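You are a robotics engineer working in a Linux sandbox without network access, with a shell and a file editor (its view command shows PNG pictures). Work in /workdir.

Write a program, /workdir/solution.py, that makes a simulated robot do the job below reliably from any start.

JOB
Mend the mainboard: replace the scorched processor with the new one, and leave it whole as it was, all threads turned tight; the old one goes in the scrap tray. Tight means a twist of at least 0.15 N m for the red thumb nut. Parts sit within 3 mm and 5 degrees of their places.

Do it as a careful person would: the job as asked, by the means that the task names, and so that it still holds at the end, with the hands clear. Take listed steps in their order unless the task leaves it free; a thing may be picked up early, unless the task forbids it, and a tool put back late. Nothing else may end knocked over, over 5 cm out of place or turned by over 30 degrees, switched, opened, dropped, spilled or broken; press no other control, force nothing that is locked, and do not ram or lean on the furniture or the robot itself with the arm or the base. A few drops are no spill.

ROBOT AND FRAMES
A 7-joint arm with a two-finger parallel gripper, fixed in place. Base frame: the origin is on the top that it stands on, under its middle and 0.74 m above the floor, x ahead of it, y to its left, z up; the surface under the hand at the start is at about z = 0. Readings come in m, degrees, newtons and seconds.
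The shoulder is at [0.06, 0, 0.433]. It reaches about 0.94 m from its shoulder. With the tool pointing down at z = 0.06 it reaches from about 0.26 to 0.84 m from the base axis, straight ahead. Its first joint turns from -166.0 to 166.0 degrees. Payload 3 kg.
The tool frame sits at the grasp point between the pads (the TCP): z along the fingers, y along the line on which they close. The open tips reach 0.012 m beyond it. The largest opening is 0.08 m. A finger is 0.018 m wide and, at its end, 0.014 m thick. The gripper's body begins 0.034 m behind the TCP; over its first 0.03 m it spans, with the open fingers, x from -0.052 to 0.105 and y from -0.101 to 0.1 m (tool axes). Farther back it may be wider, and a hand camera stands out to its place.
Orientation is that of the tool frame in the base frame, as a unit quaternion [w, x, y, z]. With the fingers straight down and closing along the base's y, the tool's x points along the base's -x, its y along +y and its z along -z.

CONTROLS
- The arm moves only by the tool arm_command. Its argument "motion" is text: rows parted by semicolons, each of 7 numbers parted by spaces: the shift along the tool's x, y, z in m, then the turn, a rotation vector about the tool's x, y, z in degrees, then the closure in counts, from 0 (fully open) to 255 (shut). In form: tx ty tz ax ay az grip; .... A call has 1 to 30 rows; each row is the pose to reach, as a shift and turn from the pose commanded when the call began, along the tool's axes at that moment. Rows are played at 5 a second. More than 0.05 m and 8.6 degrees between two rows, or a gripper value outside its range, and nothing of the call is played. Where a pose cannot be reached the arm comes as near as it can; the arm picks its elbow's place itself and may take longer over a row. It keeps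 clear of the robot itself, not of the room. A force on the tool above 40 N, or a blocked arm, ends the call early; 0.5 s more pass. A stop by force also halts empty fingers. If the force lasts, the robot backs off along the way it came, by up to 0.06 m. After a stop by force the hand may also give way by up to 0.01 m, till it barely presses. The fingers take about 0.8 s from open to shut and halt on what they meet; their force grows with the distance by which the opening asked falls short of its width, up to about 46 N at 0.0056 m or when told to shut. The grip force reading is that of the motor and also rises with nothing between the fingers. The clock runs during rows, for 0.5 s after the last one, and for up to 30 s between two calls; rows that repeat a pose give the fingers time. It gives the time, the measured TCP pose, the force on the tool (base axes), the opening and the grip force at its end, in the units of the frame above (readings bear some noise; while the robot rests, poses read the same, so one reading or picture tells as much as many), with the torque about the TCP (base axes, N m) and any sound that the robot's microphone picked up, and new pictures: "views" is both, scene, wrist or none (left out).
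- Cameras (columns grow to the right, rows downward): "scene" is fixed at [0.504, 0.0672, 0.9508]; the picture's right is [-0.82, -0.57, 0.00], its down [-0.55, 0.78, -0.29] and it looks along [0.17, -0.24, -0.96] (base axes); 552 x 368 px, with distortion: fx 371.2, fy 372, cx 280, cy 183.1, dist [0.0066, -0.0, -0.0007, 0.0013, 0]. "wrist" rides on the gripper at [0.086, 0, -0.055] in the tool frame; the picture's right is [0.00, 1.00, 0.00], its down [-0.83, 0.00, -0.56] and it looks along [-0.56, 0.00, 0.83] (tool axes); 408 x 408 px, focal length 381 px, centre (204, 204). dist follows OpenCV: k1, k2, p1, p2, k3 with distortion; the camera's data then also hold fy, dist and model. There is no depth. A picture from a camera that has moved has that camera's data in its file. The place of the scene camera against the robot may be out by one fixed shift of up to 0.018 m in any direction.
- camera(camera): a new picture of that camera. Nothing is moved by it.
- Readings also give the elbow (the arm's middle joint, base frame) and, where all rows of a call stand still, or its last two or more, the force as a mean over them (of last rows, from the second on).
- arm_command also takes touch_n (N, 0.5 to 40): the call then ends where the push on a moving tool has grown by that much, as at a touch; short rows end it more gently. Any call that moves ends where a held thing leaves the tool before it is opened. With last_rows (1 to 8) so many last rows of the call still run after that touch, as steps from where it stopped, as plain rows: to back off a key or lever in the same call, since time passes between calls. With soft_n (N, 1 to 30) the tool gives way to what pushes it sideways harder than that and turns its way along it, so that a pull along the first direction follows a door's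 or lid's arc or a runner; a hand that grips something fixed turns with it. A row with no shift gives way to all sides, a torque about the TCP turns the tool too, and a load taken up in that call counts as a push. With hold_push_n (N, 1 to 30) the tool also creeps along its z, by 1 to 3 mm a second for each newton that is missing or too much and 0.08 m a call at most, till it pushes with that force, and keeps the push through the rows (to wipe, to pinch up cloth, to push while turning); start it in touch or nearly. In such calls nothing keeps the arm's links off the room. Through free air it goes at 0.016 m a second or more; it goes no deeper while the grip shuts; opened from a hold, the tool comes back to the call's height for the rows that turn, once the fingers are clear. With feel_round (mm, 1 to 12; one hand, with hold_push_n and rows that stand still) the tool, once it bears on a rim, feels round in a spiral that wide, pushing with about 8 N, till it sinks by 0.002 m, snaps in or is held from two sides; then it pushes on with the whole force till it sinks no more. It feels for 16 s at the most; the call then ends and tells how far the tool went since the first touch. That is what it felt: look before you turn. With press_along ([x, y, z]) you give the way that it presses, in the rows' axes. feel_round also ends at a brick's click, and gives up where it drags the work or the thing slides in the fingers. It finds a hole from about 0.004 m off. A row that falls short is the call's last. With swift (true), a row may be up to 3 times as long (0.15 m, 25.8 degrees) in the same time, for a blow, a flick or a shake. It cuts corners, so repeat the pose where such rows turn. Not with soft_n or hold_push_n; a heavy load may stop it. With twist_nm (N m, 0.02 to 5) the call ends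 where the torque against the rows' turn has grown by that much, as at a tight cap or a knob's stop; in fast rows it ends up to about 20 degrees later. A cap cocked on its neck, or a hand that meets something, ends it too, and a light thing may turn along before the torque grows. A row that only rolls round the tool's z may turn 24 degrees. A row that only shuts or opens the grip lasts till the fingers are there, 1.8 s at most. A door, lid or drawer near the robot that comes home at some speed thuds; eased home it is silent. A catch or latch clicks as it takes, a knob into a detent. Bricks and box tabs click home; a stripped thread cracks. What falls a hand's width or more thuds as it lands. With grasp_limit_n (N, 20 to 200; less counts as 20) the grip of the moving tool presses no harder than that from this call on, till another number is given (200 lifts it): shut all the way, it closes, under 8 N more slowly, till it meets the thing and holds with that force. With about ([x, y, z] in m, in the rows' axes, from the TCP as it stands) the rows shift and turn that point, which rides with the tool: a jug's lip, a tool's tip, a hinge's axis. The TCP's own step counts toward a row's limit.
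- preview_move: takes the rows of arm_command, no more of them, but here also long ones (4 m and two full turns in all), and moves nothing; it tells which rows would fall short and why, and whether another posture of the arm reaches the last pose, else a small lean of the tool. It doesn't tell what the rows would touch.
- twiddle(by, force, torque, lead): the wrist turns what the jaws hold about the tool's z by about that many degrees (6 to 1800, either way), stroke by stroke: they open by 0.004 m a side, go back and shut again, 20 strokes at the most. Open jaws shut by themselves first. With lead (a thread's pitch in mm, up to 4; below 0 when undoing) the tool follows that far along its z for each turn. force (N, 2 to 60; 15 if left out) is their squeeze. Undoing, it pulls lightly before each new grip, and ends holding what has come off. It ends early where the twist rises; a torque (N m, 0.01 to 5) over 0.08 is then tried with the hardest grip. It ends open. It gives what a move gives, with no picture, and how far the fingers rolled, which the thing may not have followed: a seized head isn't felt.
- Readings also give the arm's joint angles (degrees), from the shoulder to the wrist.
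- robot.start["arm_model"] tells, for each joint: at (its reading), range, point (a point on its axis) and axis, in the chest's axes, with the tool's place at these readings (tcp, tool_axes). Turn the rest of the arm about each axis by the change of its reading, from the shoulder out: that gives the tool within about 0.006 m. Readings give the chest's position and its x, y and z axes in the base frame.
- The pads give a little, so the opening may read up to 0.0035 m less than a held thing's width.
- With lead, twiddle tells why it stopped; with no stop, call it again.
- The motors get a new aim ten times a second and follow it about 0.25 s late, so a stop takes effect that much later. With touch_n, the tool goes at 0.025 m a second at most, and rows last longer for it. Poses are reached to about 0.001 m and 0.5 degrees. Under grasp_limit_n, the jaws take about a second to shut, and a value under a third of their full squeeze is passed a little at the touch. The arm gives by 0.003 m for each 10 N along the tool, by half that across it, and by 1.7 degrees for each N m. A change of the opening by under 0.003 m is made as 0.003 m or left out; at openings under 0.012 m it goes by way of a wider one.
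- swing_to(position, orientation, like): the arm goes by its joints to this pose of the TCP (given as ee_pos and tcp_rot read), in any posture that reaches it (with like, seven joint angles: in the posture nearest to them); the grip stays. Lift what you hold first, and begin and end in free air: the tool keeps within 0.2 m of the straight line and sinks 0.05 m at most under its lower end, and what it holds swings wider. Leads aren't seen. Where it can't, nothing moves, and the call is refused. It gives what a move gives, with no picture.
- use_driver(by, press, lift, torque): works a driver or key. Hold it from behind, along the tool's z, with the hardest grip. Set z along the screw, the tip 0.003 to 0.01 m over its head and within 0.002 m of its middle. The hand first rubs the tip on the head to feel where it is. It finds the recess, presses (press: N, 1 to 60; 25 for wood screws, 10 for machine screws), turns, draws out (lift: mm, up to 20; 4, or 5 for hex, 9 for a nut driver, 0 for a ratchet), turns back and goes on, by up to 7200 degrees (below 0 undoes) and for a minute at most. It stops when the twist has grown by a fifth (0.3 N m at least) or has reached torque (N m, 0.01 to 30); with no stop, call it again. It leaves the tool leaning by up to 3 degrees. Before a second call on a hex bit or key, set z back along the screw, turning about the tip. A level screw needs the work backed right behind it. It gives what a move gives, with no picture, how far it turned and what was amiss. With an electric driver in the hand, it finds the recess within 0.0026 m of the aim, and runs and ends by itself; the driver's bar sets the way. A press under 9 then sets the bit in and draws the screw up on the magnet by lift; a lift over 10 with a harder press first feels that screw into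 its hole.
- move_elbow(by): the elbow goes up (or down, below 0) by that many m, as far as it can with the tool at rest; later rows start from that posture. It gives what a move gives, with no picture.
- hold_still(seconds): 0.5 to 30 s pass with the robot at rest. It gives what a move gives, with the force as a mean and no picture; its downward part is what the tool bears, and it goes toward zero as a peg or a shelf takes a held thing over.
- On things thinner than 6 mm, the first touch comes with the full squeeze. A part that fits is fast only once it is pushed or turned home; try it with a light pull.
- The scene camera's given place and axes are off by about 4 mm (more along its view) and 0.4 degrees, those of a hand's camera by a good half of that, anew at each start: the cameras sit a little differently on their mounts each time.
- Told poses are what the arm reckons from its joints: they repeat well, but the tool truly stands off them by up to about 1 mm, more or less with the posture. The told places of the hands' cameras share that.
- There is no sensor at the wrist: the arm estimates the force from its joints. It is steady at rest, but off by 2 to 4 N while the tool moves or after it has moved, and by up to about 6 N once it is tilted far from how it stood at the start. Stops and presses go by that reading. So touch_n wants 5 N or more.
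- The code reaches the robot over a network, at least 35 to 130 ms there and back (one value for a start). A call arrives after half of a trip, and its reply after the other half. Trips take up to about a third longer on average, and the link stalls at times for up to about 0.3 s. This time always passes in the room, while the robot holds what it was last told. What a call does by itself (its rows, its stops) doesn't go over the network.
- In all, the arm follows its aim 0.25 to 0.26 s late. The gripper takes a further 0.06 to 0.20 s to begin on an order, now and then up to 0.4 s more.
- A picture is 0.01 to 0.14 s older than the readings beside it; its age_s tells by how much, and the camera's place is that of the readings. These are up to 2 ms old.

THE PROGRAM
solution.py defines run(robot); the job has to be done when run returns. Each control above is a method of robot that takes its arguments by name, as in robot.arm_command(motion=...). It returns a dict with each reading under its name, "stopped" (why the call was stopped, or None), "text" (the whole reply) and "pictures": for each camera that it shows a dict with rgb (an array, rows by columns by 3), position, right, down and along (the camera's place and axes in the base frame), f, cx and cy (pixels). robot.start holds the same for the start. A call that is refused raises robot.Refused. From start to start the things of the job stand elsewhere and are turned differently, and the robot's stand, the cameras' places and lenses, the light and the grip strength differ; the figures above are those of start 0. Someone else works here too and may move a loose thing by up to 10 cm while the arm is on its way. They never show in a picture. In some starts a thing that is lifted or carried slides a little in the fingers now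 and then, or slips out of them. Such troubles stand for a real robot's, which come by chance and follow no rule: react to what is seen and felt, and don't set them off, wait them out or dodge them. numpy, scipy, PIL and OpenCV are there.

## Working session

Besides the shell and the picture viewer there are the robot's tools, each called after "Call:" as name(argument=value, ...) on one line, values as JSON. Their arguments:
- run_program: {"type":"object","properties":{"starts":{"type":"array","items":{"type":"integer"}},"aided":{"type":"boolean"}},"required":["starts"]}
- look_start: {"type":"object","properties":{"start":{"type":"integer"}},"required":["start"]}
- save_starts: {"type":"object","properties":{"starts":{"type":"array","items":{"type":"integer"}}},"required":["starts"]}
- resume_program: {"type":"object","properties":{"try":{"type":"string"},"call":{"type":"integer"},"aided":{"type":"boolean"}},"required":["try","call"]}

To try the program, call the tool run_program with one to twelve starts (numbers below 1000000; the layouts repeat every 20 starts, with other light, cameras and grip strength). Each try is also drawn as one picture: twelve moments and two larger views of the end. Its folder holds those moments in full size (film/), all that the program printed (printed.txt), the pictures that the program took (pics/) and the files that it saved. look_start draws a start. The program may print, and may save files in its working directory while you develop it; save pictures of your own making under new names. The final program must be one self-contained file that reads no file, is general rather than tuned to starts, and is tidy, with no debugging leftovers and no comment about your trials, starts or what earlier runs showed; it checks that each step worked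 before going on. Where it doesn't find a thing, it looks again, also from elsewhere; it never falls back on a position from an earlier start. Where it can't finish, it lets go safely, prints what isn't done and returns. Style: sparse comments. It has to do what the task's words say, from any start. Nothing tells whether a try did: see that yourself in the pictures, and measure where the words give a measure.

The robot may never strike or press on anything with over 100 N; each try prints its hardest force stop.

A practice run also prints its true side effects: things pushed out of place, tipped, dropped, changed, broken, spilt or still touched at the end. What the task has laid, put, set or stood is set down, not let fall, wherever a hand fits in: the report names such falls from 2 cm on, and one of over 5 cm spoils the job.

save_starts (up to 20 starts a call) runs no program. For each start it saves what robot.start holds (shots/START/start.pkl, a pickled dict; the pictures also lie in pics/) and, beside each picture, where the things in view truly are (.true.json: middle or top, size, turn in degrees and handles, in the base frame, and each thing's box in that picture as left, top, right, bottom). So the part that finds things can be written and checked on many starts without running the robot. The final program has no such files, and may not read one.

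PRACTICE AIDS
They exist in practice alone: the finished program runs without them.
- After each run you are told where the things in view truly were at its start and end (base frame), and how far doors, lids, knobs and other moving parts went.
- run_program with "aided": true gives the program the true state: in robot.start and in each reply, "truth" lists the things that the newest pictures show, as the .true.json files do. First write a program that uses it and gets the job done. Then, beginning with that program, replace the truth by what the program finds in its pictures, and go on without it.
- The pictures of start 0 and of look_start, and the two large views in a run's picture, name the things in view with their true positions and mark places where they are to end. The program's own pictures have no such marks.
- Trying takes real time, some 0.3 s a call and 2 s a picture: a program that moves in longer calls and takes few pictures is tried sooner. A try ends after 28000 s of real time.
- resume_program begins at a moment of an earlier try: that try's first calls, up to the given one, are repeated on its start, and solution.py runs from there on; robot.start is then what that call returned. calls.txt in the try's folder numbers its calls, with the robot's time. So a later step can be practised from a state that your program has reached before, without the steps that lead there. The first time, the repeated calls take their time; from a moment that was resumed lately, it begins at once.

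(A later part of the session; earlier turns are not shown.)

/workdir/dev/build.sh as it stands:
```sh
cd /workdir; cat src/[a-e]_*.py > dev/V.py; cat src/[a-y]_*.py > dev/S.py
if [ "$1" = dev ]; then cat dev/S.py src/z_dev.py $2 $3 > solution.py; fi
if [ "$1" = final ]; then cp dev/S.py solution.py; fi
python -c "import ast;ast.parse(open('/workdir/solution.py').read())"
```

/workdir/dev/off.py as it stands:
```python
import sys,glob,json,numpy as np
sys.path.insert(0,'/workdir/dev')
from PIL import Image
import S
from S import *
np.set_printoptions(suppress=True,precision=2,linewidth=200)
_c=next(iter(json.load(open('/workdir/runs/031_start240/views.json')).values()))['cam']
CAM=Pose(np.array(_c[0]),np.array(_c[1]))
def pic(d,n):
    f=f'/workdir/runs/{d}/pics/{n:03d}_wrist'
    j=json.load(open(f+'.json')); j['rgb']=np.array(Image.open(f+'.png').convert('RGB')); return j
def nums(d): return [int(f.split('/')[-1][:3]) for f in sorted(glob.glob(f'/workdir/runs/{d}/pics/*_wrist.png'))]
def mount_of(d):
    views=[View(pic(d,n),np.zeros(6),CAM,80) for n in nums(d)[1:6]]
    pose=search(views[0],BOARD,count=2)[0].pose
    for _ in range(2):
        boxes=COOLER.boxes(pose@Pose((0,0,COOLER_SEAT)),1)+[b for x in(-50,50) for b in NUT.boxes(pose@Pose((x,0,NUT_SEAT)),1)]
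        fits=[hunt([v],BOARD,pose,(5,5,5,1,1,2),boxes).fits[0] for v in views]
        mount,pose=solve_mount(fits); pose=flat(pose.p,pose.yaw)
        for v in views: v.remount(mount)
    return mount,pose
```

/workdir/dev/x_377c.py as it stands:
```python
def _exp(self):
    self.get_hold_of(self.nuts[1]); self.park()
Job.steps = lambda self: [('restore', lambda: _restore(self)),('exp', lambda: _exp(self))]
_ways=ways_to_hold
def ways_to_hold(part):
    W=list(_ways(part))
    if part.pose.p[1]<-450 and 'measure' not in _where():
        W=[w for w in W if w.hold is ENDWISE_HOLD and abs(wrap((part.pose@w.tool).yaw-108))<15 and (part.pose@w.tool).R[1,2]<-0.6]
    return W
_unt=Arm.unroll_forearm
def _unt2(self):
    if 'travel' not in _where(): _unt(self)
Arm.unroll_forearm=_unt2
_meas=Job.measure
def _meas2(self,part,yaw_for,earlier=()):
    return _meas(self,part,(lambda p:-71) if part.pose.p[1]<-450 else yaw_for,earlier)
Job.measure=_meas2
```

```bash
cd /workdir; tail -n +5 runs/059_start377/log.txt | cut -c1-230 | grep -v "PIC\|fit " | sed -n 15,32p; grep Mishap runs/059_start377/log.txt; sh dev/build.sh dev dev/x_377.py dev/x_377c.py
```

```text
10 t576 get_hold_of>pick>take>rise {'touch_n': 12} [ 551.8 -460.9   36.7] y108.6 tl45.1 F[0.6, 1.8, 0.7] Tz-0.35 w37.5/27.7 q3,7 -34,-9 
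      q [-15.0, 66.7, -33.5, 87.1, -121.4, 3.3, -8.7] elbow [0.355, -0.1259, 0.4949] None
11 t579 get_hold_of>stand_up>over_board>travel>unroll_forearm  [ 551.7 -460.7  299.7] y123.4 tl45.1 F[-0.4, 2.1, 0.6] Tz-0.32 w37.5/27.7 q3,7 4,-21 
      q [-52.4, 29.6, 3.6, 99.1, -144.2, -8.3, -20.9] elbow [0.2029, -0.1769, 0.667] None
12 t584 get_hold_of>stand_up>over_board>travel>unroll_forearm  [ 497.6 -604.8  349. ] y52.4 tl56.6 F[1.9, -0.3, 0.8] Tz-0.45 w37.5/28.1 q3,7 7,-21 
      q [-55.2, 30.0, 7.0, 98.8, -85.4, 41.2, -21.2] elbow [0.1991, -0.182, 0.666] None
13 t587 get_hold_of>stand_up>over_board>travel>unroll_forearm  [ 523.3 -533.2  306.4] y-28.6 tl11.4 F[-1.5, 2.4, 0.9] Tz-0.01 w37.5/27.3 q3,7 27,-10 
      q [-73.0, 32.8, 27.1, 98.3, -18.4, 41.8, -10.1] elbow [0.164, -0.212, 0.6589] None
14 t596 get_hold_of>stand_up>over_board>travel {'touch_n': 12} [ 585.5 -397.7  191. ] y41.1 tl4.8 F[-0.5, 3.1, 0.3] Tz-0.04 w37.5/28.0 q3,7 38,-61 
      q [-71.9, 44.9, 37.6, 101.9, -31.5, 43.0, -60.8] elbow [0.1911, -0.2398, 0.6109] None
15 t598 get_hold_of>stand_up>over_board>travel  [ 628.8 -303.5  109.8] y89.8 tl0.2 F[-0.9, 2.4, -1.6] Tz-0.06 w37.5/28.0 q3,7 38,-90 
      q [-63.5, 55.3, 38.4, 99.6, -48.2, 43.0, -89.8] elbow [0.2382, -0.2429, 0.56] None
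17 t602 get_hold_of>stand_up>set_down>travel  [ 628.7 -302.1   99.6] y-0.2 tl0.2 F[-1.9, 1.8, 0.7] Tz0.01 w37.5/27.8 q3,7 23,-9 
      q [-50.3, 50.0, 23.0, 100.8, -30.8, 35.6, -8.9] elbow [0.2709, -0.2031, 0.578] None
19 t604 get_hold_of>stand_up>set_down  [ 628.6 -302.2   99.4] y1.3 tl0.2 F[-0.1, 2.4, 0.1] Tz0.0 w37.5/27.8 q3,7 23,-10 
      q [-50.5, 50.1, 23.3, 100.8, -31.1, 35.7, -10.3] elbow [0.27, -0.204, 0.577] None
20 t605 get_hold_of>stand_up>set_down>feel {'touch_n': 7} [ 628.4 -301.9   89. ] y1.3 tl0.2 F[1.0, 2.7, -0.5] Tz-0.04 w37.5/27.8 q3,7 23,-10 
      q [-50.0, 51.4, 22.6, 100.2, -31.4, 34.9, -10.1] elbow [0.274, -0.2049, 0.571] None
```

Call:
resume_program(try="053_start377", call=111)

```text
start 377: the program ran to its end; ended at 719 s after 74 calls; force stops 0; side effects: none; picture: runs/060_start377/film.png
truly, at the start (base frame, m): processor middle [0.725, -0.135, 0.018], turned 180.0 degrees; finned cooler middle [0.63, -0.303, 0.04], turned -180.0 degrees; red thumb nut middle [0.68, -0.303, 0.051], turned -180.0 degrees; red thumb nut middle [0.58, -0.303, 0.051], turned -180.0 degrees; scrap tray top [0.591, -0.126, 0.004], turned 121.0 degrees
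truly, at the end (base frame, m): processor middle [0.725, -0.135, 0.018], turned 180.0 degrees; finned cooler middle [0.63, -0.302, 0.04], turned -180.0 degrees; red thumb nut middle [0.675, -0.413, 0.019], turned 139.0 degrees; red thumb nut middle [0.618, -0.427, 0.019], turned -76.0 degrees; scrap tray top [0.591, -0.126, 0.004], turned 121.0 degrees; leaflet middle [0.661, -0.59, 0.133], turned -180.0 degrees; mainboard middle [0.629, -0.294, 0.02], turned 180.0 degrees; orange fuse carton middle [0.835, -0.3, 0.009], turned -90.0 degrees; chip stand middle [0.725, -0.135, 0.008], turned 180.0 degrees; white triac carton middle [0.835, -0.17, 0.009], turned -90.0 degrees; scrap tray middle [0.591, -0.126, 0.011], turned 121.0 degrees; blue mailer right inner wall middle [0.929, -0.209, 0.002], turned to 0.0 degrees (shut 90.0, open 0.0); blue mailer right lid wing middle [1.016, -0.382, 0.002], turned to 0.0 degrees (shut 90.0, open 0.0); blue mailer right back ear middle [1.005, -0.295, 0.002], turned to 0.0 degrees (shut 90.0, open 0.0); blue mailer right wall top middle [0.962, -0.209, 0.002], turned to 0.0 degrees (shut 90.0, open 0.0); dimmer cover middle [0.297, -0.395, 0.041], turned 180.0 degrees
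truly, parts that move: blue mailer right inner wall turns from 90 (shut) to 0 (open) degrees: 0 at the start, 0 to 0 on the way, 0 at the end; blue mailer right wall top turns from 90 (shut) to 0 (open) degrees: 0 at the start, 0 to 0 on the way, 0 at the end; blue mailer right lid wing turns from 90 (shut) to 0 (open) degrees: 0 at the start, 0 to 0 on the way, 0 at the end; blue mailer right back ear turns from 90 (shut) to 0 (open) degrees: 0 at the start, 0 to 0 on the way, 0 at the end; blue mailer right outer wall turns from 90 (shut) to 0 (open) degrees: -0 at the start, -0 to -0 on the way, -0 at the end
```

```bash
cd /workdir; tail -n +5 runs/060_start377/log.txt | cut -c1-200 | grep -v "PIC\|fit " | sed -n 17,32p; sh dev/build.sh final; awk 'length>120' solution.py; python -m pyflakes solution.py 2>&1 | head; cp -r src src_v13; cp solution.py dev/final_061.py; wc -l solution.py; diff solution.py dev/final_052.py | wc -l
```

```text
11 t580 get_hold_of>stand_up>over_board>travel {'touch_n': 12} [ 577.2 -408.4   62.9] y102.5 tl30.2 F[-1.1, 0.9, -0.7] Tz-0.13 w37.5/27.4 q3,7 -51,30 
      q [-5.3, 79.9, -50.6, 65.9, -135.9, -32.3, 30.0] elbow [0.3732, -0.0931, 0.437] None
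12 t581 get_hold_of>stand_up>over_board>travel  [ 579.7 -404.3   64. ] y102.0 tl28.8 F[-0.9, 0.5, -0.2] Tz0.02 w37.5/27.1 q3,7 -44,38 out of reach, approached as far as the arm can: row 1 (row 1: join
      q [-8.7, 77.9, -43.6, 62.5, -147.9, -32.8, 38.1] elbow [0.369, -0.1051, 0.4411] None
## Mishap: a pose was out of reach
13 t584 recover>unroll_forearm  [ 580.1 -403.8  300.8] y117.6 tl43.9 F[-1.3, 3.5, 0.1] Tz-0.37 w37.5/26.7 q3,7 2,-5 
      q [-45.3, 27.5, 1.8, 101.7, -146.4, -8.6, -4.8] elbow [0.2161, -0.1541, 0.6751] None
14 t589 recover>unroll_forearm  [ 544.6 -552.2  356.5] y44.1 tl57.9 F[0.6, 1.1, 2.0] Tz-0.31 w37.5/27.0 q3,7 5,-5 
      q [-48.1, 27.5, 5.3, 101.6, -86.4, 41.5, -4.9] elbow [0.212, -0.1581, 0.675] None
15 t592 recover>unroll_forearm  [ 562.5 -478.1  310.2] y-39.1 tl11.0 F[-1.2, 2.3, 1.0] Tz0.01 w37.5/27.3 q3,7 25,6 
      q [-66.1, 29.9, 25.1, 101.5, -17.1, 41.2, 5.9] elbow [0.1821, -0.189, 0.6699] None
16 t593 get_hold_of>stand_up>over_board>travel  [ 562.7 -477.9  310.1] y-39.0 tl10.9 F[-1.5, 3.0, 1.1] Tz0.05 w37.5/26.7 q3,7 25,6 
      q [-66.1, 29.9, 25.1, 101.4, -17.2, 41.3, 5.9] elbow [0.1821, -0.189, 0.6699] None
17 t594 get_hold_of>stand_up>over_board>travel {'touch_n': 12} [ 567.1 -468.1  298.8] y-32.1 tl10.5 F[-1.7, 3.3, 0.3] Tz-0.13 w37.5/26.8 q3,7 27,-1 
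      q [-67.0, 30.9, 26.7, 102.0, -17.2, 40.6, -0.6] elbow [0.182, -0.1931, 0.666] None
18 t599 get_hold_of>stand_up>over_board>travel  [ 628.6 -303.   109.5] y89.5 tl0.2 F[-0.8, 1.6, 1.9] Tz0.01 w37.5/27.0 q3,7 38,-90 
python3.13: No module named pyflakes
1659 solution.py
23
```

Call:
run_program(starts=[384,385,386,387,388,389,390,391,392,393])

```text
start 384: the program ran to its end; ended at 1217 s after 351 calls; force stops 0; side effects: none; picture: runs/061_start384/film.png
truly, at the start (base frame, m): processor middle [0.675, -0.085, 0.018], turned 180.0 degrees; finned cooler middle [0.58, -0.253, 0.04], turned -180.0 degrees; red thumb nut middle [0.63, -0.253, 0.051], turned -180.0 degrees; red thumb nut middle [0.53, -0.253, 0.051], turned -180.0 degrees; scrap tray top [0.51, -0.09, 0.004], turned 78.0 degrees; dimmer cover middle [0.247, -0.345, 0.041], turned 180.0 degrees; cartridge fuse middle [0.32, -0.163, 0.011], turned -180.0 degrees; fuse rest middle [0.32, -0.14, 0.005], turned 180.0 degrees; cartridge fuse middle [0.32, -0.119, 0.011], turned -180.0 degrees; mainboard middle [0.58, -0.245, 0.02], turned -180.0 degrees; ring choke middle [0.25, -0.175, 0.007], turned -180.0 degrees; scrap tray middle [0.51, -0.09, 0.011], turned 78.0 degrees; ring choke middle [0.25, -0.115, 0.007], turned -180.0 degrees; triac module middle [0.185, -0.115, 0.017], turned 180.0 degrees; leaflet middle [0.61, -0.539, 0.133], turned 180.0 degrees
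truly, at the end (base frame, m): finned cooler middle [0.579, -0.249, 0.04], turned 179.0 degrees; red thumb nut middle [0.628, -0.25, 0.051], turned -19.0 degrees; red thumb nut middle [0.528, -0.247, 0.05], turned -28.0 degrees; scorched processor middle [0.511, -0.091, 0.007], turned -102.0 degrees; scrap tray top [0.511, -0.091, 0.004], turned 78.0 degrees; mainboard middle [0.578, -0.241, 0.02], turned 179.0 degrees; scrap tray middle [0.511, -0.091, 0.011], turned 78.0 degrees; chip stand middle [0.675, -0.085, 0.008], turned -180.0 degrees; orange fuse carton middle [0.785, -0.25, 0.009], turned -90.0 degrees; leaflet middle [0.61, -0.539, 0.133], turned 180.0 degrees; white triac carton middle [0.785, -0.12, 0.009], turned -90.0 degrees; blue mailer right inner wall middle [0.879, -0.159, 0.002], turned to 0.0 degrees (shut 90.0, open 0.0); dimmer cover middle [0.247, -0.345, 0.041], turned 180.0 degrees; blue mailer right wall top middle [0.912, -0.159, 0.002], turned to 0.0 degrees (shut 90.0, open 0.0)
truly, parts that move: blue mailer right inner wall turns from 90 (shut) to 0 (open) degrees: 0 at the start, 0 to 0 on the way, 0 at the end; blue mailer right wall top turns from 90 (shut) to 0 (open) degrees: 0 at the start, 0 to 0 on the way, 0 at the end; blue mailer right back ear turns from 90 (shut) to 0 (open) degrees: 0 at the start, 0 to 0 on the way, 0 at the end; blue mailer right outer wall turns from 90 (shut) to 0 (open) degrees: -0 at the start, -0 to -0 on the way, -0 at the end; blue mailer right front ear turns from 90 (shut) to 0 (open) degrees: -0 at the start, -0 to -0 on the way, -0 at the end; blue mailer right lid wing turns from 90 (shut) to 0 (open) degrees: 0 at the start, 0 to 0 on the way, 0 at the end
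Done: find the mainboard
Done: take off the first nut
Done: take off the second nut
Done: lift off the cooler
Done: put the scorched processor in the scrap tray
Done: seat the new processor
Done: put the cooler back
Done: screw on the first nut
Done: screw on the second nut
Done: tighten both nuts
Done: look the work over

start 385: the program ran to its end; ended at 1296 s after 391 calls; force stops 0; side effects: none; picture: runs/061_start385/film.png
truly, at the start (base frame, m): processor middle [0.725, -0.085, 0.018], turned 180.0 degrees; finned cooler middle [0.63, -0.253, 0.04], turned -180.0 degrees; red thumb nut middle [0.68, -0.253, 0.051], turned -180.0 degrees; red thumb nut middle [0.58, -0.253, 0.051], turned -180.0 degrees; scorched processor middle [0.63, -0.253, 0.024], turned 180.0 degrees; scrap tray top [0.578, -0.079, 0.004], turned -179.0 degrees; dimmer cover middle [0.297, -0.345, 0.041], turned 180.0 degrees; orange relay middle [0.235, -0.227, 0.014], turned 180.0 degrees; triac module middle [0.235, -0.175, 0.017], turned 180.0 degrees; ring choke middle [0.3, -0.175, 0.007], turned -180.0 degrees; cartridge fuse middle [0.37, -0.163, 0.011], turned -180.0 degrees; fuse rest middle [0.37, -0.14, 0.005], turned 180.0 degrees; triac module middle [0.235, -0.115, 0.017], turned 180.0 degrees; ring choke middle [0.3, -0.115, 0.007], turned -180.0 degrees; cartridge fuse middle [0.37, -0.119, 0.011], turned -180.0 degrees; screw rack middle [0.065, -0.347, 0.006], turned 180.0 degrees
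truly, at the end (base frame, m): finned cooler middle [0.629, -0.253, 0.04], turned 177.0 degrees; red thumb nut middle [0.678, -0.256, 0.051], turned 159.0 degrees; red thumb nut middle [0.578, -0.251, 0.05], turned -54.0 degrees; scorched processor middle [0.578, -0.078, 0.007], turned 1.0 degrees; scrap tray top [0.579, -0.079, 0.004], turned -179.0 degrees; mainboard middle [0.629, -0.245, 0.02], turned 177.0 degrees; scrap tray middle [0.579, -0.079, 0.011], turned -179.0 degrees; chip stand middle [0.725, -0.085, 0.008], turned 180.0 degrees; orange fuse carton middle [0.835, -0.25, 0.009], turned -90.0 degrees; leaflet middle [0.66, -0.539, 0.133], turned 180.0 degrees; white triac carton middle [0.835, -0.12, 0.009], turned -90.0 degrees; cartridge fuse middle [0.37, -0.163, 0.011], turned -180.0 degrees; fuse rest middle [0.37, -0.14, 0.005], turned 180.0 degrees; cartridge fuse middle [0.37, -0.119, 0.011], turned -180.0 degrees; blue mailer right inner wall middle [0.929, -0.159, 0.002], turned to 0.0 degrees (shut 90.0, open 0.0); ring choke middle [0.3, -0.175, 0.007], turned -180.0 degrees
truly, parts that move: blue mailer right inner wall turns from 90 (shut) to 0 (open) degrees: 0 at the start, 0 to 0 on the way, 0 at the end; blue mailer right lid wing turns from 90 (shut) to 0 (open) degrees: 0 at the start, 0 to 0 on the way, 0 at the end; blue mailer right wall top turns from 90 (shut) to 0 (open) degrees: 0 at the start, 0 to 0 on the way, 0 at the end; blue mailer right back ear turns from 90 (shut) to 0 (open) degrees: 0 at the start, 0 to 0 on the way, 0 at the end; blue mailer right outer wall turns from 90 (shut) to 0 (open) degrees: -0 at the start, -0 to -0 on the way, -0 at the end; blue mailer right front ear turns from 90 (shut) to 0 (open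) degrees: -0 at the start, -0 to -0 on the way, -0 at the end
Done: find the mainboard
Done: take off the first nut
Done: take off the second nut
Done: lift off the cooler
Done: put the scorched processor in the scrap tray
Done: seat the new processor
Done: put the cooler back
Done: screw on the first nut
Done: screw on the second nut
Done: tighten both nuts
Done: look the work over

start 386: the program ran to its end; ended at 1263 s after 364 calls; force stops 0; side effects: none; picture: runs/061_start386/film.png
truly, at the start (base frame, m): processor middle [0.625, -0.085, 0.018], turned 180.0 degrees; finned cooler middle [0.53, -0.253, 0.04], turned -180.0 degrees; red thumb nut middle [0.58, -0.253, 0.051], turned -180.0 degrees; red thumb nut middle [0.48, -0.253, 0.051], turned -180.0 degrees; scrap tray top [0.518, -0.076, 0.004], turned -14.0 degrees; dimmer cover middle [0.197, -0.345, 0.041], turned 180.0 degrees; cartridge fuse middle [0.27, -0.163, 0.011], turned -180.0 degrees; fuse rest middle [0.27, -0.14, 0.005], turned 180.0 degrees; ring choke middle [0.2, -0.175, 0.007], turned -180.0 degrees; cartridge fuse middle [0.27, -0.119, 0.011], turned -180.0 degrees; mainboard middle [0.53, -0.245, 0.02], turned -180.0 degrees; orange relay middle [0.135, -0.227, 0.014], turned 180.0 degrees; triac module middle [0.135, -0.175, 0.017], turned 180.0 degrees; ring choke middle [0.2, -0.115, 0.007], turned -180.0 degrees; leaflet middle [0.56, -0.539, 0.133], turned 180.0 degrees; triac module middle [0.135, -0.115, 0.017], turned 180.0 degrees
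truly, at the end (base frame, m): finned cooler middle [0.529, -0.253, 0.04], turned 179.0 degrees; red thumb nut middle [0.579, -0.255, 0.05], turned -63.0 degrees; red thumb nut middle [0.479, -0.252, 0.051], turned 7.0 degrees; scorched processor middle [0.517, -0.075, 0.007], turned -14.0 degrees; scrap tray top [0.516, -0.075, 0.004], turned -14.0 degrees; mainboard middle [0.529, -0.245, 0.02], turned 179.0 degrees; scrap tray middle [0.516, -0.075, 0.011], turned -14.0 degrees; chip stand middle [0.625, -0.085, 0.008], turned 180.0 degrees; orange fuse carton middle [0.735, -0.25, 0.009], turned -90.0 degrees; leaflet middle [0.56, -0.539, 0.133], turned 180.0 degrees; white triac carton middle [0.735, -0.12, 0.009], turned -90.0 degrees; fuse rest middle [0.27, -0.14, 0.005], turned 180.0 degrees; cartridge fuse middle [0.27, -0.119, 0.011], turned -180.0 degrees; blue mailer right inner wall middle [0.829, -0.159, 0.002], turned to 0.0 degrees (shut 90.0, open 0.0); blue mailer right wall top middle [0.862, -0.159, 0.002], turned to 0.0 degrees (shut 90.0, open 0.0); ring choke middle [0.2, -0.115, 0.007], turned -180.0 degrees
truly, parts that move: blue mailer right inner wall turns from 90 (shut) to 0 (open) degrees: 0 at the start, 0 to 0 on the way, 0 at the end; blue mailer right wall top turns from 90 (shut) to 0 (open) degrees: 0 at the start, 0 to 0 on the way, 0 at the end; blue mailer right back ear turns from 90 (shut) to 0 (open) degrees: 0 at the start, 0 to 0 on the way, 0 at the end; blue mailer right outer wall turns from 90 (shut) to 0 (open) degrees: -0 at the start, -0 to -0 on the way, -0 at the end; blue mailer right lid wing turns from 90 (shut) to 0 (open) degrees: 0 at the start, 0 to 0 on the way, 0 at the end; blue mailer right front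 ear turns from 90 (shut) to 0 (open) degrees: -0 at the start, -0 to -0 on the way, -0 at the end
Done: find the mainboard
Done: take off the first nut
Mishap: the part slipped out of the fingers
Done: take off the second nut
Done: lift off the cooler
Done: put the scorched processor in the scrap tray
Done: seat the new processor
Done: put the cooler back
Done: screw on the first nut
Done: screw on the second nut
Done: tighten both nuts
Done: look the work over

start 387: the program ran to its end; ended at 1354 s after 390 calls; force stops 0; side effects: none; picture: runs/061_start387/film.png
truly, at the start (base frame, m): processor middle [0.675, -0.085, 0.018], turned 180.0 degrees; finned cooler middle [0.58, -0.253, 0.04], turned -180.0 degrees; red thumb nut middle [0.63, -0.253, 0.051], turned -180.0 degrees; red thumb nut middle [0.53, -0.253, 0.051], turned -180.0 degrees; scrap tray top [0.566, -0.08, 0.004], turned -173.0 degrees; dimmer cover middle [0.247, -0.345, 0.041], turned 180.0 degrees; cartridge fuse middle [0.32, -0.163, 0.011], turned -180.0 degrees; fuse rest middle [0.32, -0.14, 0.005], turned 180.0 degrees; cartridge fuse middle [0.32, -0.119, 0.011], turned -180.0 degrees; mainboard middle [0.58, -0.245, 0.02], turned -180.0 degrees; ring choke middle [0.25, -0.175, 0.007], turned -180.0 degrees; orange relay middle [0.185, -0.227, 0.014], turned 180.0 degrees; ring choke middle [0.25, -0.115, 0.007], turned -180.0 degrees; triac module middle [0.185, -0.175, 0.017], turned 180.0 degrees; scrap tray middle [0.566, -0.08, 0.011], turned -173.0 degrees; triac module middle [0.185, -0.115, 0.017], turned 180.0 degrees
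truly, at the end (base frame, m): finned cooler middle [0.579, -0.252, 0.04], turned 179.0 degrees; red thumb nut middle [0.629, -0.253, 0.05], turned -117.0 degrees; red thumb nut middle [0.529, -0.251, 0.051], turned 4.0 degrees; scorched processor middle [0.565, -0.081, 0.007], turned -174.0 degrees; scrap tray top [0.565, -0.081, 0.004], turned -174.0 degrees; mainboard middle [0.579, -0.244, 0.02], turned 179.0 degrees; scrap tray middle [0.565, -0.081, 0.011], turned -174.0 degrees; chip stand middle [0.675, -0.085, 0.008], turned -180.0 degrees; orange fuse carton middle [0.785, -0.25, 0.009], turned -90.0 degrees; leaflet middle [0.61, -0.539, 0.133], turned 180.0 degrees; white triac carton middle [0.785, -0.12, 0.009], turned -90.0 degrees; cartridge fuse middle [0.32, -0.163, 0.011], turned -180.0 degrees; fuse rest middle [0.32, -0.14, 0.005], turned 180.0 degrees; cartridge fuse middle [0.32, -0.119, 0.011], turned -180.0 degrees; blue mailer right inner wall middle [0.879, -0.159, 0.002], turned to 0.0 degrees (shut 90.0, open 0.0); dimmer cover middle [0.247, -0.345, 0.041], turned 180.0 degrees
truly, parts that move: blue mailer right inner wall turns from 90 (shut) to 0 (open) degrees: 0 at the start, 0 to 0 on the way, 0 at the end; blue mailer right wall top turns from 90 (shut) to 0 (open) degrees: 0 at the start, 0 to 0 on the way, 0 at the end; blue mailer right back ear turns from 90 (shut) to 0 (open) degrees: 0 at the start, 0 to 0 on the way, 0 at the end; blue mailer right lid wing turns from 90 (shut) to 0 (open) degrees: 0 at the start, 0 to 0 on the way, 0 at the end; blue mailer right outer wall turns from 90 (shut) to 0 (open) degrees: -0 at the start, -0 to -0 on the way, -0 at the end; blue mailer right front ear turns from 90 (shut) to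 0 (open) degrees: -0 at the start, -0 to -0 on the way, -0 at the end; blue mailer tuck flap turns from 90 (shut) to 0 (open) degrees: -0 at the start, -0 to -0 on the way, -0 at the end
Done: find the mainboard
Done: take off the first nut
Done: take off the second nut
Done: lift off the cooler
Done: put the scorched processor in the scrap tray
Done: seat the new processor
Done: put the cooler back
Done: screw on the first nut
Done: screw on the second nut
Done: tighten both nuts
Done: look the work over

start 388: the program ran to its end; ended at 1220 s after 367 calls; force stops 0; side effects: none; picture: runs/061_start388/film.png
truly, at the start (base frame, m): processor middle [0.625, -0.135, 0.018], turned 180.0 degrees; finned cooler middle [0.53, -0.303, 0.04], turned -180.0 degrees; red thumb nut middle [0.58, -0.303, 0.051], turned -180.0 degrees; red thumb nut middle [0.48, -0.303, 0.051], turned -180.0 degrees; scrap tray top [0.44, -0.144, 0.004], turned 2.0 degrees; dimmer cover middle [0.197, -0.395, 0.041], turned 180.0 degrees; cartridge fuse middle [0.27, -0.213, 0.011], turned -180.0 degrees; ring choke middle [0.2, -0.225, 0.007], turned -180.0 degrees; fuse rest middle [0.27, -0.19, 0.005], turned 180.0 degrees; cartridge fuse middle [0.27, -0.169, 0.011], turned -180.0 degrees; orange relay middle [0.135, -0.277, 0.014], turned 180.0 degrees; triac module middle [0.135, -0.225, 0.017], turned 180.0 degrees; ring choke middle [0.2, -0.165, 0.007], turned -180.0 degrees; mainboard middle [0.53, -0.295, 0.02], turned -180.0 degrees; triac module middle [0.135, -0.165, 0.017], turned 180.0 degrees; scrap tray middle [0.44, -0.144, 0.011], turned 2.0 degrees
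truly, at the end (base frame, m): finned cooler middle [0.529, -0.303, 0.04], turned 179.0 degrees; red thumb nut middle [0.579, -0.303, 0.051], turned -44.0 degrees; red thumb nut middle [0.479, -0.302, 0.05], turned -45.0 degrees; scorched processor middle [0.44, -0.145, 0.007], turned -179.0 degrees; scrap tray top [0.439, -0.145, 0.004], turned 2.0 degrees; mainboard middle [0.529, -0.295, 0.02], turned 179.0 degrees; scrap tray middle [0.439, -0.145, 0.011], turned 2.0 degrees; chip stand middle [0.625, -0.135, 0.008], turned 180.0 degrees; orange fuse carton middle [0.735, -0.3, 0.009], turned -90.0 degrees; leaflet middle [0.558, -0.591, 0.133], turned -180.0 degrees; white triac carton middle [0.735, -0.17, 0.009], turned -90.0 degrees; cartridge fuse middle [0.27, -0.213, 0.011], turned -180.0 degrees; fuse rest middle [0.27, -0.19, 0.005], turned 180.0 degrees; cartridge fuse middle [0.27, -0.169, 0.011], turned -180.0 degrees; blue mailer right inner wall middle [0.829, -0.209, 0.002], turned to 0.0 degrees (shut 90.0, open 0.0); dimmer cover middle [0.197, -0.395, 0.041], turned 180.0 degrees
truly, parts that move: blue mailer right inner wall turns from 90 (shut) to 0 (open) degrees: 0 at the start, 0 to 0 on the way, 0 at the end; blue mailer right wall top turns from 90 (shut) to 0 (open) degrees: 0 at the start, 0 to 0 on the way, 0 at the end; blue mailer right back ear turns from 90 (shut) to 0 (open) degrees: 0 at the start, 0 to 0 on the way, 0 at the end; blue mailer right outer wall turns from 90 (shut) to 0 (open) degrees: -0 at the start, -0 to -0 on the way, -0 at the end; blue mailer right front ear turns from 90 (shut) to 0 (open) degrees: -0 at the start, -0 to -0 on the way, -0 at the end; blue mailer right lid wing turns from 90 (shut) to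 0 (open) degrees: 0 at the start, 0 to 0 on the way, 0 at the end
Done: find the mainboard
Done: take off the first nut
Done: take off the second nut
Done: lift off the cooler
Done: put the scorched processor in the scrap tray
Mishap: the part slipped out of the fingers
Done: seat the new processor
Done: put the cooler back
Done: screw on the first nut
Done: screw on the second nut
Done: tighten both nuts
Done: look the work over

start 389: the program ran to its end; ended at 1194 s after 337 calls; force stops 0; side effects: none; picture: runs/061_start389/film.png
truly, at the start (base frame, m): processor middle [0.725, -0.085, 0.018], turned 180.0 degrees; finned cooler middle [0.63, -0.253, 0.04], turned -180.0 degrees; red thumb nut middle [0.68, -0.253, 0.051], turned -180.0 degrees; red thumb nut middle [0.58, -0.253, 0.051], turned -180.0 degrees; scrap tray top [0.567, -0.075, 0.004], turned -126.0 degrees; dimmer cover middle [0.297, -0.345, 0.041], turned 180.0 degrees; cartridge fuse middle [0.37, -0.163, 0.011], turned -180.0 degrees; orange relay middle [0.235, -0.227, 0.014], turned 180.0 degrees; ring choke middle [0.3, -0.175, 0.007], turned -180.0 degrees; fuse rest middle [0.37, -0.14, 0.005], turned 180.0 degrees; triac module middle [0.235, -0.175, 0.017], turned 180.0 degrees; cartridge fuse middle [0.37, -0.119, 0.011], turned -180.0 degrees; leaflet middle [0.66, -0.539, 0.133], turned 180.0 degrees; ring choke middle [0.3, -0.115, 0.007], turned -180.0 degrees; mainboard middle [0.63, -0.245, 0.02], turned -180.0 degrees; triac module middle [0.235, -0.115, 0.017], turned 180.0 degrees
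truly, at the end (base frame, m): finned cooler middle [0.629, -0.252, 0.04], turned 180.0 degrees; red thumb nut middle [0.679, -0.253, 0.05], turned -68.0 degrees; red thumb nut middle [0.579, -0.252, 0.051], turned 7.0 degrees; scorched processor middle [0.568, -0.076, 0.007], turned -126.0 degrees; scrap tray top [0.567, -0.076, 0.004], turned -126.0 degrees; mainboard middle [0.63, -0.244, 0.02], turned 179.0 degrees; scrap tray middle [0.567, -0.076, 0.011], turned -126.0 degrees; chip stand middle [0.725, -0.085, 0.008], turned -180.0 degrees; orange fuse carton middle [0.835, -0.25, 0.009], turned -90.0 degrees; leaflet middle [0.66, -0.539, 0.133], turned 180.0 degrees; white triac carton middle [0.835, -0.12, 0.009], turned -90.0 degrees; blue mailer right inner wall middle [0.929, -0.159, 0.002], turned to 0.0 degrees (shut 90.0, open 0.0); dimmer cover middle [0.297, -0.345, 0.041], turned 180.0 degrees; blue mailer right wall top middle [0.962, -0.159, 0.002], turned to 0.0 degrees (shut 90.0, open 0.0); ring choke middle [0.3, -0.115, 0.007], turned -180.0 degrees
truly, parts that move: blue mailer right inner wall turns from 90 (shut) to 0 (open) degrees: 0 at the start, 0 to 0 on the way, 0 at the end; blue mailer right wall top turns from 90 (shut) to 0 (open) degrees: 0 at the start, 0 to 0 on the way, 0 at the end; blue mailer right lid wing turns from 90 (shut) to 0 (open) degrees: 0 at the start, 0 to 0 on the way, 0 at the end; blue mailer right back ear turns from 90 (shut) to 0 (open) degrees: 0 at the start, 0 to 0 on the way, 0 at the end; blue mailer right outer wall turns from 90 (shut) to 0 (open) degrees: -0 at the start, -0 to -0 on the way, -0 at the end; blue mailer right front ear turns from 90 (shut) to 0 (open) degrees: -0 at the start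, -0 to -0 on the way, -0 at the end
Done: find the mainboard
Done: take off the first nut
Done: take off the second nut
Done: lift off the cooler
Done: put the scorched processor in the scrap tray
Done: seat the new processor
Done: put the cooler back
Done: screw on the first nut
Done: screw on the second nut
Done: tighten both nuts
Done: look the work over

start 390: the program ran to its end; ended at 1352 s after 412 calls; force stops 0; side effects: none; picture: runs/061_start390/film.png
truly, at the start (base frame, m): processor middle [0.575, -0.085, 0.018], turned 180.0 degrees; finned cooler middle [0.48, -0.253, 0.04], turned -180.0 degrees; red thumb nut middle [0.53, -0.253, 0.051], turned -180.0 degrees; red thumb nut middle [0.43, -0.253, 0.051], turned -180.0 degrees; scrap tray top [0.416, -0.091, 0.004], turned -125.0 degrees; leaflet middle [0.51, -0.539, 0.133], turned 180.0 degrees; mainboard middle [0.48, -0.245, 0.02], turned -180.0 degrees; dimmer cover middle [0.147, -0.345, 0.041], turned 180.0 degrees; cartridge fuse middle [0.22, -0.163, 0.011], turned -180.0 degrees; scrap tray middle [0.416, -0.091, 0.011], turned -125.0 degrees; fuse rest middle [0.22, -0.14, 0.005], turned 180.0 degrees; cartridge fuse middle [0.22, -0.119, 0.011], turned -180.0 degrees; ring choke middle [0.15, -0.175, 0.007], turned -180.0 degrees; orange relay middle [0.085, -0.227, 0.014], turned 180.0 degrees; orange fuse carton middle [0.685, -0.25, 0.009], turned -90.0 degrees; ring choke middle [0.15, -0.115, 0.007], turned -180.0 degrees
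truly, at the end (base frame, m): finned cooler middle [0.478, -0.255, 0.04], turned 178.0 degrees; red thumb nut middle [0.527, -0.258, 0.051], turned -158.0 degrees; red thumb nut middle [0.427, -0.254, 0.05], turned -26.0 degrees; scorched processor middle [0.416, -0.091, 0.007], turned -125.0 degrees; scrap tray top [0.416, -0.091, 0.004], turned -125.0 degrees; mainboard middle [0.478, -0.248, 0.02], turned 178.0 degrees; scrap tray middle [0.416, -0.091, 0.011], turned -125.0 degrees; chip stand middle [0.575, -0.085, 0.008], turned 180.0 degrees; orange fuse carton middle [0.685, -0.25, 0.009], turned -90.0 degrees; leaflet middle [0.51, -0.539, 0.133], turned 180.0 degrees; white triac carton middle [0.685, -0.12, 0.009], turned -90.0 degrees; fuse rest middle [0.22, -0.14, 0.005], turned 180.0 degrees; cartridge fuse middle [0.22, -0.119, 0.011], turned -180.0 degrees; dimmer cover middle [0.147, -0.345, 0.041], turned 180.0 degrees; blue mailer right inner wall middle [0.779, -0.159, 0.002], turned to 0.0 degrees (shut 90.0, open 0.0); blue mailer right wall top middle [0.812, -0.159, 0.002], turned to 0.0 degrees (shut 90.0, open 0.0)
truly, parts that move: blue mailer right inner wall turns from 90 (shut) to 0 (open) degrees: 0 at the start, 0 to 0 on the way, 0 at the end; blue mailer right wall top turns from 90 (shut) to 0 (open) degrees: 0 at the start, 0 to 0 on the way, 0 at the end; blue mailer right outer wall turns from 90 (shut) to 0 (open) degrees: -0 at the start, -0 to -0 on the way, -0 at the end; blue mailer right back ear turns from 90 (shut) to 0 (open) degrees: 0 at the start, 0 to 0 on the way, 0 at the end; blue mailer right front ear turns from 90 (shut) to 0 (open) degrees: -0 at the start, -0 to -0 on the way, -0 at the end; blue mailer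 right lid wing turns from 90 (shut) to 0 (open) degrees: 0 at the start, 0 to 0 on the way, 0 at the end
Done: find the mainboard
Done: take off the first nut
Mishap: the part slipped out of the fingers
Done: take off the second nut
Done: lift off the cooler
Done: put the scorched processor in the scrap tray
Done: seat the new processor
Done: put the cooler back
Done: screw on the first nut
Done: screw on the second nut
Done: tighten both nuts
Done: look the work over

start 391: the program ran to its end; ended at 1323 s after 406 calls; force stops 0; side effects: none; picture: runs/061_start391/film.png
truly, at the start (base frame, m): processor middle [0.725, -0.185, 0.018], turned 180.0 degrees; finned cooler middle [0.63, -0.353, 0.04], turned -180.0 degrees; red thumb nut middle [0.68, -0.353, 0.051], turned -180.0 degrees; red thumb nut middle [0.58, -0.353, 0.051], turned -180.0 degrees; scorched processor middle [0.63, -0.353, 0.024], turned 180.0 degrees; scrap tray top [0.523, -0.178, 0.004], turned 167.0 degrees; leaflet middle [0.065, -0.639, 0.133], turned 180.0 degrees; dimmer cover middle [0.297, -0.445, 0.041], turned 180.0 degrees; cross screwdriver middle [0.065, -0.5, 0.015], turned -180.0 degrees; screw rack middle [0.065, -0.447, 0.006], turned 180.0 degrees; orange relay middle [0.235, -0.327, 0.014], turned 180.0 degrees; dimmer chassis middle [0.065, -0.306, 0.029], turned 180.0 degrees; triac module middle [0.235, -0.275, 0.017], turned 180.0 degrees; ring choke middle [0.3, -0.275, 0.007], turned -180.0 degrees; triac module middle [0.235, -0.215, 0.017], turned 180.0 degrees; cartridge fuse middle [0.37, -0.263, 0.011], turned -180.0 degrees
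truly, at the end (base frame, m): finned cooler middle [0.63, -0.354, 0.04], turned 180.0 degrees; red thumb nut middle [0.679, -0.355, 0.05], turned 62.0 degrees; red thumb nut middle [0.579, -0.354, 0.051], turned -7.0 degrees; scorched processor middle [0.522, -0.179, 0.007], turned -13.0 degrees; scrap tray top [0.521, -0.176, 0.004], turned 167.0 degrees; mainboard middle [0.629, -0.347, 0.02], turned 180.0 degrees; chip stand middle [0.725, -0.185, 0.008], turned 180.0 degrees; orange fuse carton middle [0.835, -0.35, 0.009], turned -90.0 degrees; scrap tray middle [0.521, -0.176, 0.011], turned 167.0 degrees; leaflet middle [0.66, -0.639, 0.133], turned 180.0 degrees; white triac carton middle [0.835, -0.22, 0.009], turned -90.0 degrees; cartridge fuse middle [0.37, -0.263, 0.011], turned -180.0 degrees; fuse rest middle [0.37, -0.24, 0.005], turned 180.0 degrees; cartridge fuse middle [0.37, -0.219, 0.011], turned -180.0 degrees; blue mailer right inner wall middle [0.929, -0.259, 0.002], turned to 0.0 degrees (shut 90.0, open 0.0); dimmer cover middle [0.297, -0.445, 0.041], turned 180.0 degrees
truly, parts that move: blue mailer right inner wall turns from 90 (shut) to 0 (open) degrees: 0 at the start, 0 to 0 on the way, 0 at the end; blue mailer right wall top turns from 90 (shut) to 0 (open) degrees: 0 at the start, 0 to 0 on the way, 0 at the end; blue mailer right back ear turns from 90 (shut) to 0 (open) degrees: 0 at the start, 0 to 0 on the way, 0 at the end; blue mailer right outer wall turns from 90 (shut) to 0 (open) degrees: -0 at the start, -0 to -0 on the way, -0 at the end; blue mailer right front ear turns from 90 (shut) to 0 (open) degrees: -0 at the start, -0 to -0 on the way, -0 at the end; blue mailer right lid wing turns from 90 (shut) to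 0 (open) degrees: 0 at the start, 0 to 0 on the way, 0 at the end
Done: find the mainboard
Done: take off the first nut
Done: take off the second nut
Done: lift off the cooler
Done: put the scorched processor in the scrap tray
Done: seat the new processor
Done: put the cooler back
Done: screw on the first nut
Done: screw on the second nut
Done: tighten both nuts
Done: look the work over

start 392: the program ran to its end; ended at 1263 s after 408 calls; force stops 0; side effects: none; picture: runs/061_start392/film.png
truly, at the start (base frame, m): processor middle [0.675, -0.135, 0.018], turned 180.0 degrees; finned cooler middle [0.58, -0.303, 0.04], turned -180.0 degrees; red thumb nut middle [0.63, -0.303, 0.051], turned -180.0 degrees; red thumb nut middle [0.53, -0.303, 0.051], turned -180.0 degrees; scrap tray top [0.545, -0.142, 0.004], turned -165.0 degrees; dimmer cover middle [0.247, -0.395, 0.041], turned 180.0 degrees; orange relay middle [0.185, -0.277, 0.014], turned 180.0 degrees; cross screwdriver middle [0.015, -0.45, 0.015], turned -180.0 degrees; leaflet middle [0.015, -0.589, 0.133], turned 180.0 degrees; triac module middle [0.185, -0.225, 0.017], turned 180.0 degrees; screw rack middle [0.015, -0.397, 0.006], turned 180.0 degrees; ring choke middle [0.25, -0.225, 0.007], turned -180.0 degrees; cartridge fuse middle [0.32, -0.213, 0.011], turned -180.0 degrees; triac module middle [0.185, -0.165, 0.017], turned 180.0 degrees; dimmer chassis middle [0.015, -0.256, 0.029], turned 180.0 degrees; ring choke middle [0.25, -0.165, 0.007], turned -180.0 degrees
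truly, at the end (base frame, m): finned cooler middle [0.58, -0.305, 0.04], turned 179.0 degrees; red thumb nut middle [0.629, -0.306, 0.05], turned -26.0 degrees; red thumb nut middle [0.529, -0.303, 0.05], turned -22.0 degrees; scorched processor middle [0.545, -0.142, 0.007], turned -165.0 degrees; scrap tray top [0.544, -0.142, 0.004], turned -165.0 degrees; mainboard middle [0.579, -0.297, 0.02], turned 179.0 degrees; scrap tray middle [0.544, -0.142, 0.011], turned -165.0 degrees; chip stand middle [0.675, -0.135, 0.008], turned -180.0 degrees; orange fuse carton middle [0.785, -0.3, 0.009], turned -90.0 degrees; leaflet middle [0.61, -0.589, 0.133], turned 180.0 degrees; white triac carton middle [0.785, -0.17, 0.009], turned -90.0 degrees; cartridge fuse middle [0.32, -0.213, 0.011], turned -180.0 degrees; fuse rest middle [0.32, -0.19, 0.005], turned 180.0 degrees; cartridge fuse middle [0.32, -0.169, 0.011], turned -180.0 degrees; blue mailer right inner wall middle [0.879, -0.209, 0.002], turned to 0.0 degrees (shut 90.0, open 0.0); dimmer cover middle [0.247, -0.395, 0.041], turned 180.0 degrees
truly, parts that move: blue mailer right inner wall turns from 90 (shut) to 0 (open) degrees: 0 at the start, 0 to 0 on the way, 0 at the end; blue mailer right wall top turns from 90 (shut) to 0 (open) degrees: 0 at the start, 0 to 0 on the way, 0 at the end; blue mailer right lid wing turns from 90 (shut) to 0 (open) degrees: 0 at the start, 0 to 0 on the way, 0 at the end; blue mailer right back ear turns from 90 (shut) to 0 (open) degrees: 0 at the start, 0 to 0 on the way, 0 at the end; blue mailer right outer wall turns from 90 (shut) to 0 (open) degrees: -0 at the start, -0 to -0 on the way, -0 at the end; blue mailer right front ear turns from 90 (shut) to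 0 (open) degrees: -0 at the start, -0 to -0 on the way, -0 at the end
Done: find the mainboard
Done: take off the first nut
Done: take off the second nut
Done: lift off the cooler
Done: put the scorched processor in the scrap tray
Done: seat the new processor
Done: put the cooler back
Done: screw on the first nut
Done: screw on the second nut
Done: tighten both nuts
Done: look the work over

start 393: the program ran to its end; ended at 1263 s after 353 calls; force stops 0; side effects: none; picture: runs/061_start393/film.png
truly, at the start (base frame, m): processor middle [0.725, -0.085, 0.018], turned 180.0 degrees; finned cooler middle [0.63, -0.253, 0.04], turned -180.0 degrees; red thumb nut middle [0.68, -0.253, 0.051], turned -180.0 degrees; red thumb nut middle [0.58, -0.253, 0.051], turned -180.0 degrees; scrap tray top [0.617, -0.084, 0.004], turned 53.0 degrees; cartridge fuse middle [0.37, -0.119, 0.011], turned -180.0 degrees; cartridge fuse middle [0.37, -0.163, 0.011], turned -180.0 degrees; fuse rest middle [0.37, -0.14, 0.005], turned 180.0 degrees; scrap tray middle [0.617, -0.084, 0.011], turned 53.0 degrees; mainboard middle [0.63, -0.245, 0.02], turned 180.0 degrees; dimmer cover middle [0.297, -0.345, 0.041], turned 180.0 degrees; chip stand middle [0.725, -0.085, 0.008], turned 180.0 degrees
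truly, at the end (base frame, m): finned cooler middle [0.627, -0.249, 0.04], turned 180.0 degrees; red thumb nut middle [0.677, -0.25, 0.051], turned -14.0 degrees; red thumb nut middle [0.577, -0.249, 0.05], turned -46.0 degrees; scorched processor middle [0.618, -0.085, 0.006], turned -127.0 degrees; scrap tray top [0.618, -0.085, 0.004], turned 53.0 degrees; mainboard middle [0.628, -0.242, 0.02], turned 180.0 degrees; scrap tray middle [0.618, -0.085, 0.011], turned 53.0 degrees; chip stand middle [0.725, -0.085, 0.008], turned 180.0 degrees; orange fuse carton middle [0.835, -0.25, 0.009], turned -90.0 degrees; leaflet middle [0.66, -0.539, 0.133], turned 180.0 degrees; white triac carton middle [0.835, -0.12, 0.009], turned -90.0 degrees; blue mailer right inner wall middle [0.929, -0.159, 0.002], turned to 0.0 degrees (shut 90.0, open 0.0); dimmer cover middle [0.297, -0.345, 0.041], turned 180.0 degrees; blue mailer right wall top middle [0.962, -0.159, 0.002], turned to 0.0 degrees (shut 90.0, open 0.0)
truly, parts that move: blue mailer right inner wall turns from 90 (shut) to 0 (open) degrees: 0 at the start, 0 to 0 on the way, 0 at the end; blue mailer right wall top turns from 90 (shut) to 0 (open) degrees: 0 at the start, 0 to 0 on the way, 0 at the end; blue mailer right lid wing turns from 90 (shut) to 0 (open) degrees: 0 at the start, 0 to 0 on the way, 0 at the end; blue mailer right back ear turns from 90 (shut) to 0 (open) degrees: 0 at the start, 0 to 0 on the way, 0 at the end; blue mailer right outer wall turns from 90 (shut) to 0 (open) degrees: -0 at the start, -0 to -0 on the way, -0 at the end; blue mailer right front ear turns from 90 (shut) to 0 (open) degrees: -0 at the start, -0 to -0 on the way, -0 at the end
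Done: find the mainboard
Done: take off the first nut
Done: take off the second nut
Done: lift off the cooler
Done: put the scorched processor in the scrap tray
Done: seat the new processor
Done: put the cooler back
Done: screw on the first nut
Done: screw on the second nut
Done: tighten both nuts
Done: look the work over
```

```bash
cd /workdir; cat dev/seated2.py | cut -c1-220; python dev/seated2.py 061; cmp solution.py dev/final_061.py && echo unchanged; grep -n "open(\|truth\|import " solution.py; grep -n "#" solution.py | cut -c1-150
```

```text
import sys; sys.path.insert(0,'/workdir/dev')
from off import *
from PIL import ImageDraw
ims=[]
for d in sorted(x.split('/')[-1] for x in glob.glob(f'/workdir/runs/{sys.argv[1]}_*')):
    m,b=mount_of(d); hit=None
    for n in nums(d)[20:]:
        p=json.load(open(f'/workdir/runs/{d}/pics/{n:03d}_wrist.json'))
        if not 0.148<p['position'][2]<0.1535: continue
        v=View(pic(d,n),m,CAM,46)
        if apart(v.tool.p,b.p)>8: continue
        bb=hunt([v],BOARD,b,(3,3,0,0,0,2),CHIP.boxes(b@Pose((0,0,CHIP_SEAT)),1)).pose
        seat=flat(bb.p,bb.yaw)@Pose((0,0,CHIP_SEAT)); k=track([v],CHIP,seat,(2,2,1,2,2,2),(),5)
        if k.score>LIKELY: hit=(n,k.score,seat.step_to(gold_corner_first([v],k.pose)),scorched(v,k.pose))
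    print(d,hit)
    im=Image.open(f'/workdir/runs/{d}/pics/{hit[0]:03d}_wrist.png').convert('RGB').crop((74,40,334,270)).resize((338,299),Image.BICUBIC)
    t=Image.open(f'/workdir/runs/{d}/pics/{nums(d)[-2]:03d}_wrist.png').convert('RGB').resize((150,150)); e=Image.open(f'/workdir/runs/{d}/pics/{nums(d)[-1]:03d}_wrist.png').convert('RGB').resize((150,150))
    c=Image.new('RGB',(490,302)); c.paste(im,(0,0)); c.paste(t,(338,0)); c.paste(e,(338,150))
    ImageDraw.Draw(c).text((3,3),d[-3:],fill=(255,0,255)); ims.append(c)
W=Image.new('RGB',(490*3,302*4))
for k,i in enumerate(ims): W.paste(i,(490*(k%3),302*(k//3)))
W.save(f'/workdir/dev/seated_{sys.argv[1]}.png')
061_start384 (187, np.float64(0.8477157360406091), array([ 0.02, -0.21, -0.42, -0.61,  0.22,  0.7 ]), np.False_)
061_start385 (193, np.float64(0.8934010152284264), array([-0.4 ,  0.05, -0.35, -0.73, -0.12,  0.04]), np.False_)
061_start386 (204, np.float64(0.9187817258883249), array([-0.21, -0.07, -0.24, -0.51, -0.06,  0.48]), np.False_)
061_start387 (189, np.float64(0.9035532994923858), array([-0.41, -0.06,  0.09, -0.69,  0.05,  0.19]), np.False_)
061_start388 (231, np.float64(0.9187817258883249), array([ 0.28, -0.43, -0.38, -0.2 ,  0.17, -0.16]), np.False_)
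061_start389 (200, np.float64(0.9137055837563451), array([-0.3 , -0.16, -0.37, -0.87, -0.05, -0.05]), np.False_)
061_start390 (197, np.float64(0.8730964467005076), array([-0.07, -0.44, -0.06, -0.99,  0.14,  0.16]), np.False_)
061_start391 (214, np.float64(0.8934010152284264), array([-0.05, -0.25, -0.59, -0.45,  0.12,  0.37]), np.False_)
061_start392 (190, np.float64(0.9086294416243654), array([-0.28, -0.24, -0.62, -0.32,  0.14,  0.17]), np.False_)
061_start393 (189, np.float64(0.8883248730964467), array([ 0.24,  0.05, -0.41, -0.53,  0.24,  0.22]), np.False_)
unchanged
6:from collections import namedtuple
7:from contextlib import suppress
8:from itertools import compress, groupby, product
10:import cv2
11:import numpy as np
12:from scipy.spatial.transform import Rotation
17:# ---------------------------------------------------------------- geometry
142:# ---------------------------------------------------------------- pictures
227:# ---------------------------------------------------------------- edge models
320:# ---------------------------------------------------------------- the parts
377:# ---------------------------------------------------------------- fitting
379:GLARE = 1.3  # pixels by which a bright ground eats into the dark nuts, at full contrast
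577:# ---------------------------------------------------------------- room on the bench
684:# ---------------------------------------------------------------- the arm
847:# ---------------------------------------------------------------- keeping track of things
854:# The levels and leans at which a loose thing is looked for: first the likely ones, then the others.
1174:# ---------------------------------------------------------------- the job
1177:WHOLE_THREAD, SNUG = 6 * 360, 45  # degrees that a nut has left to turn
```

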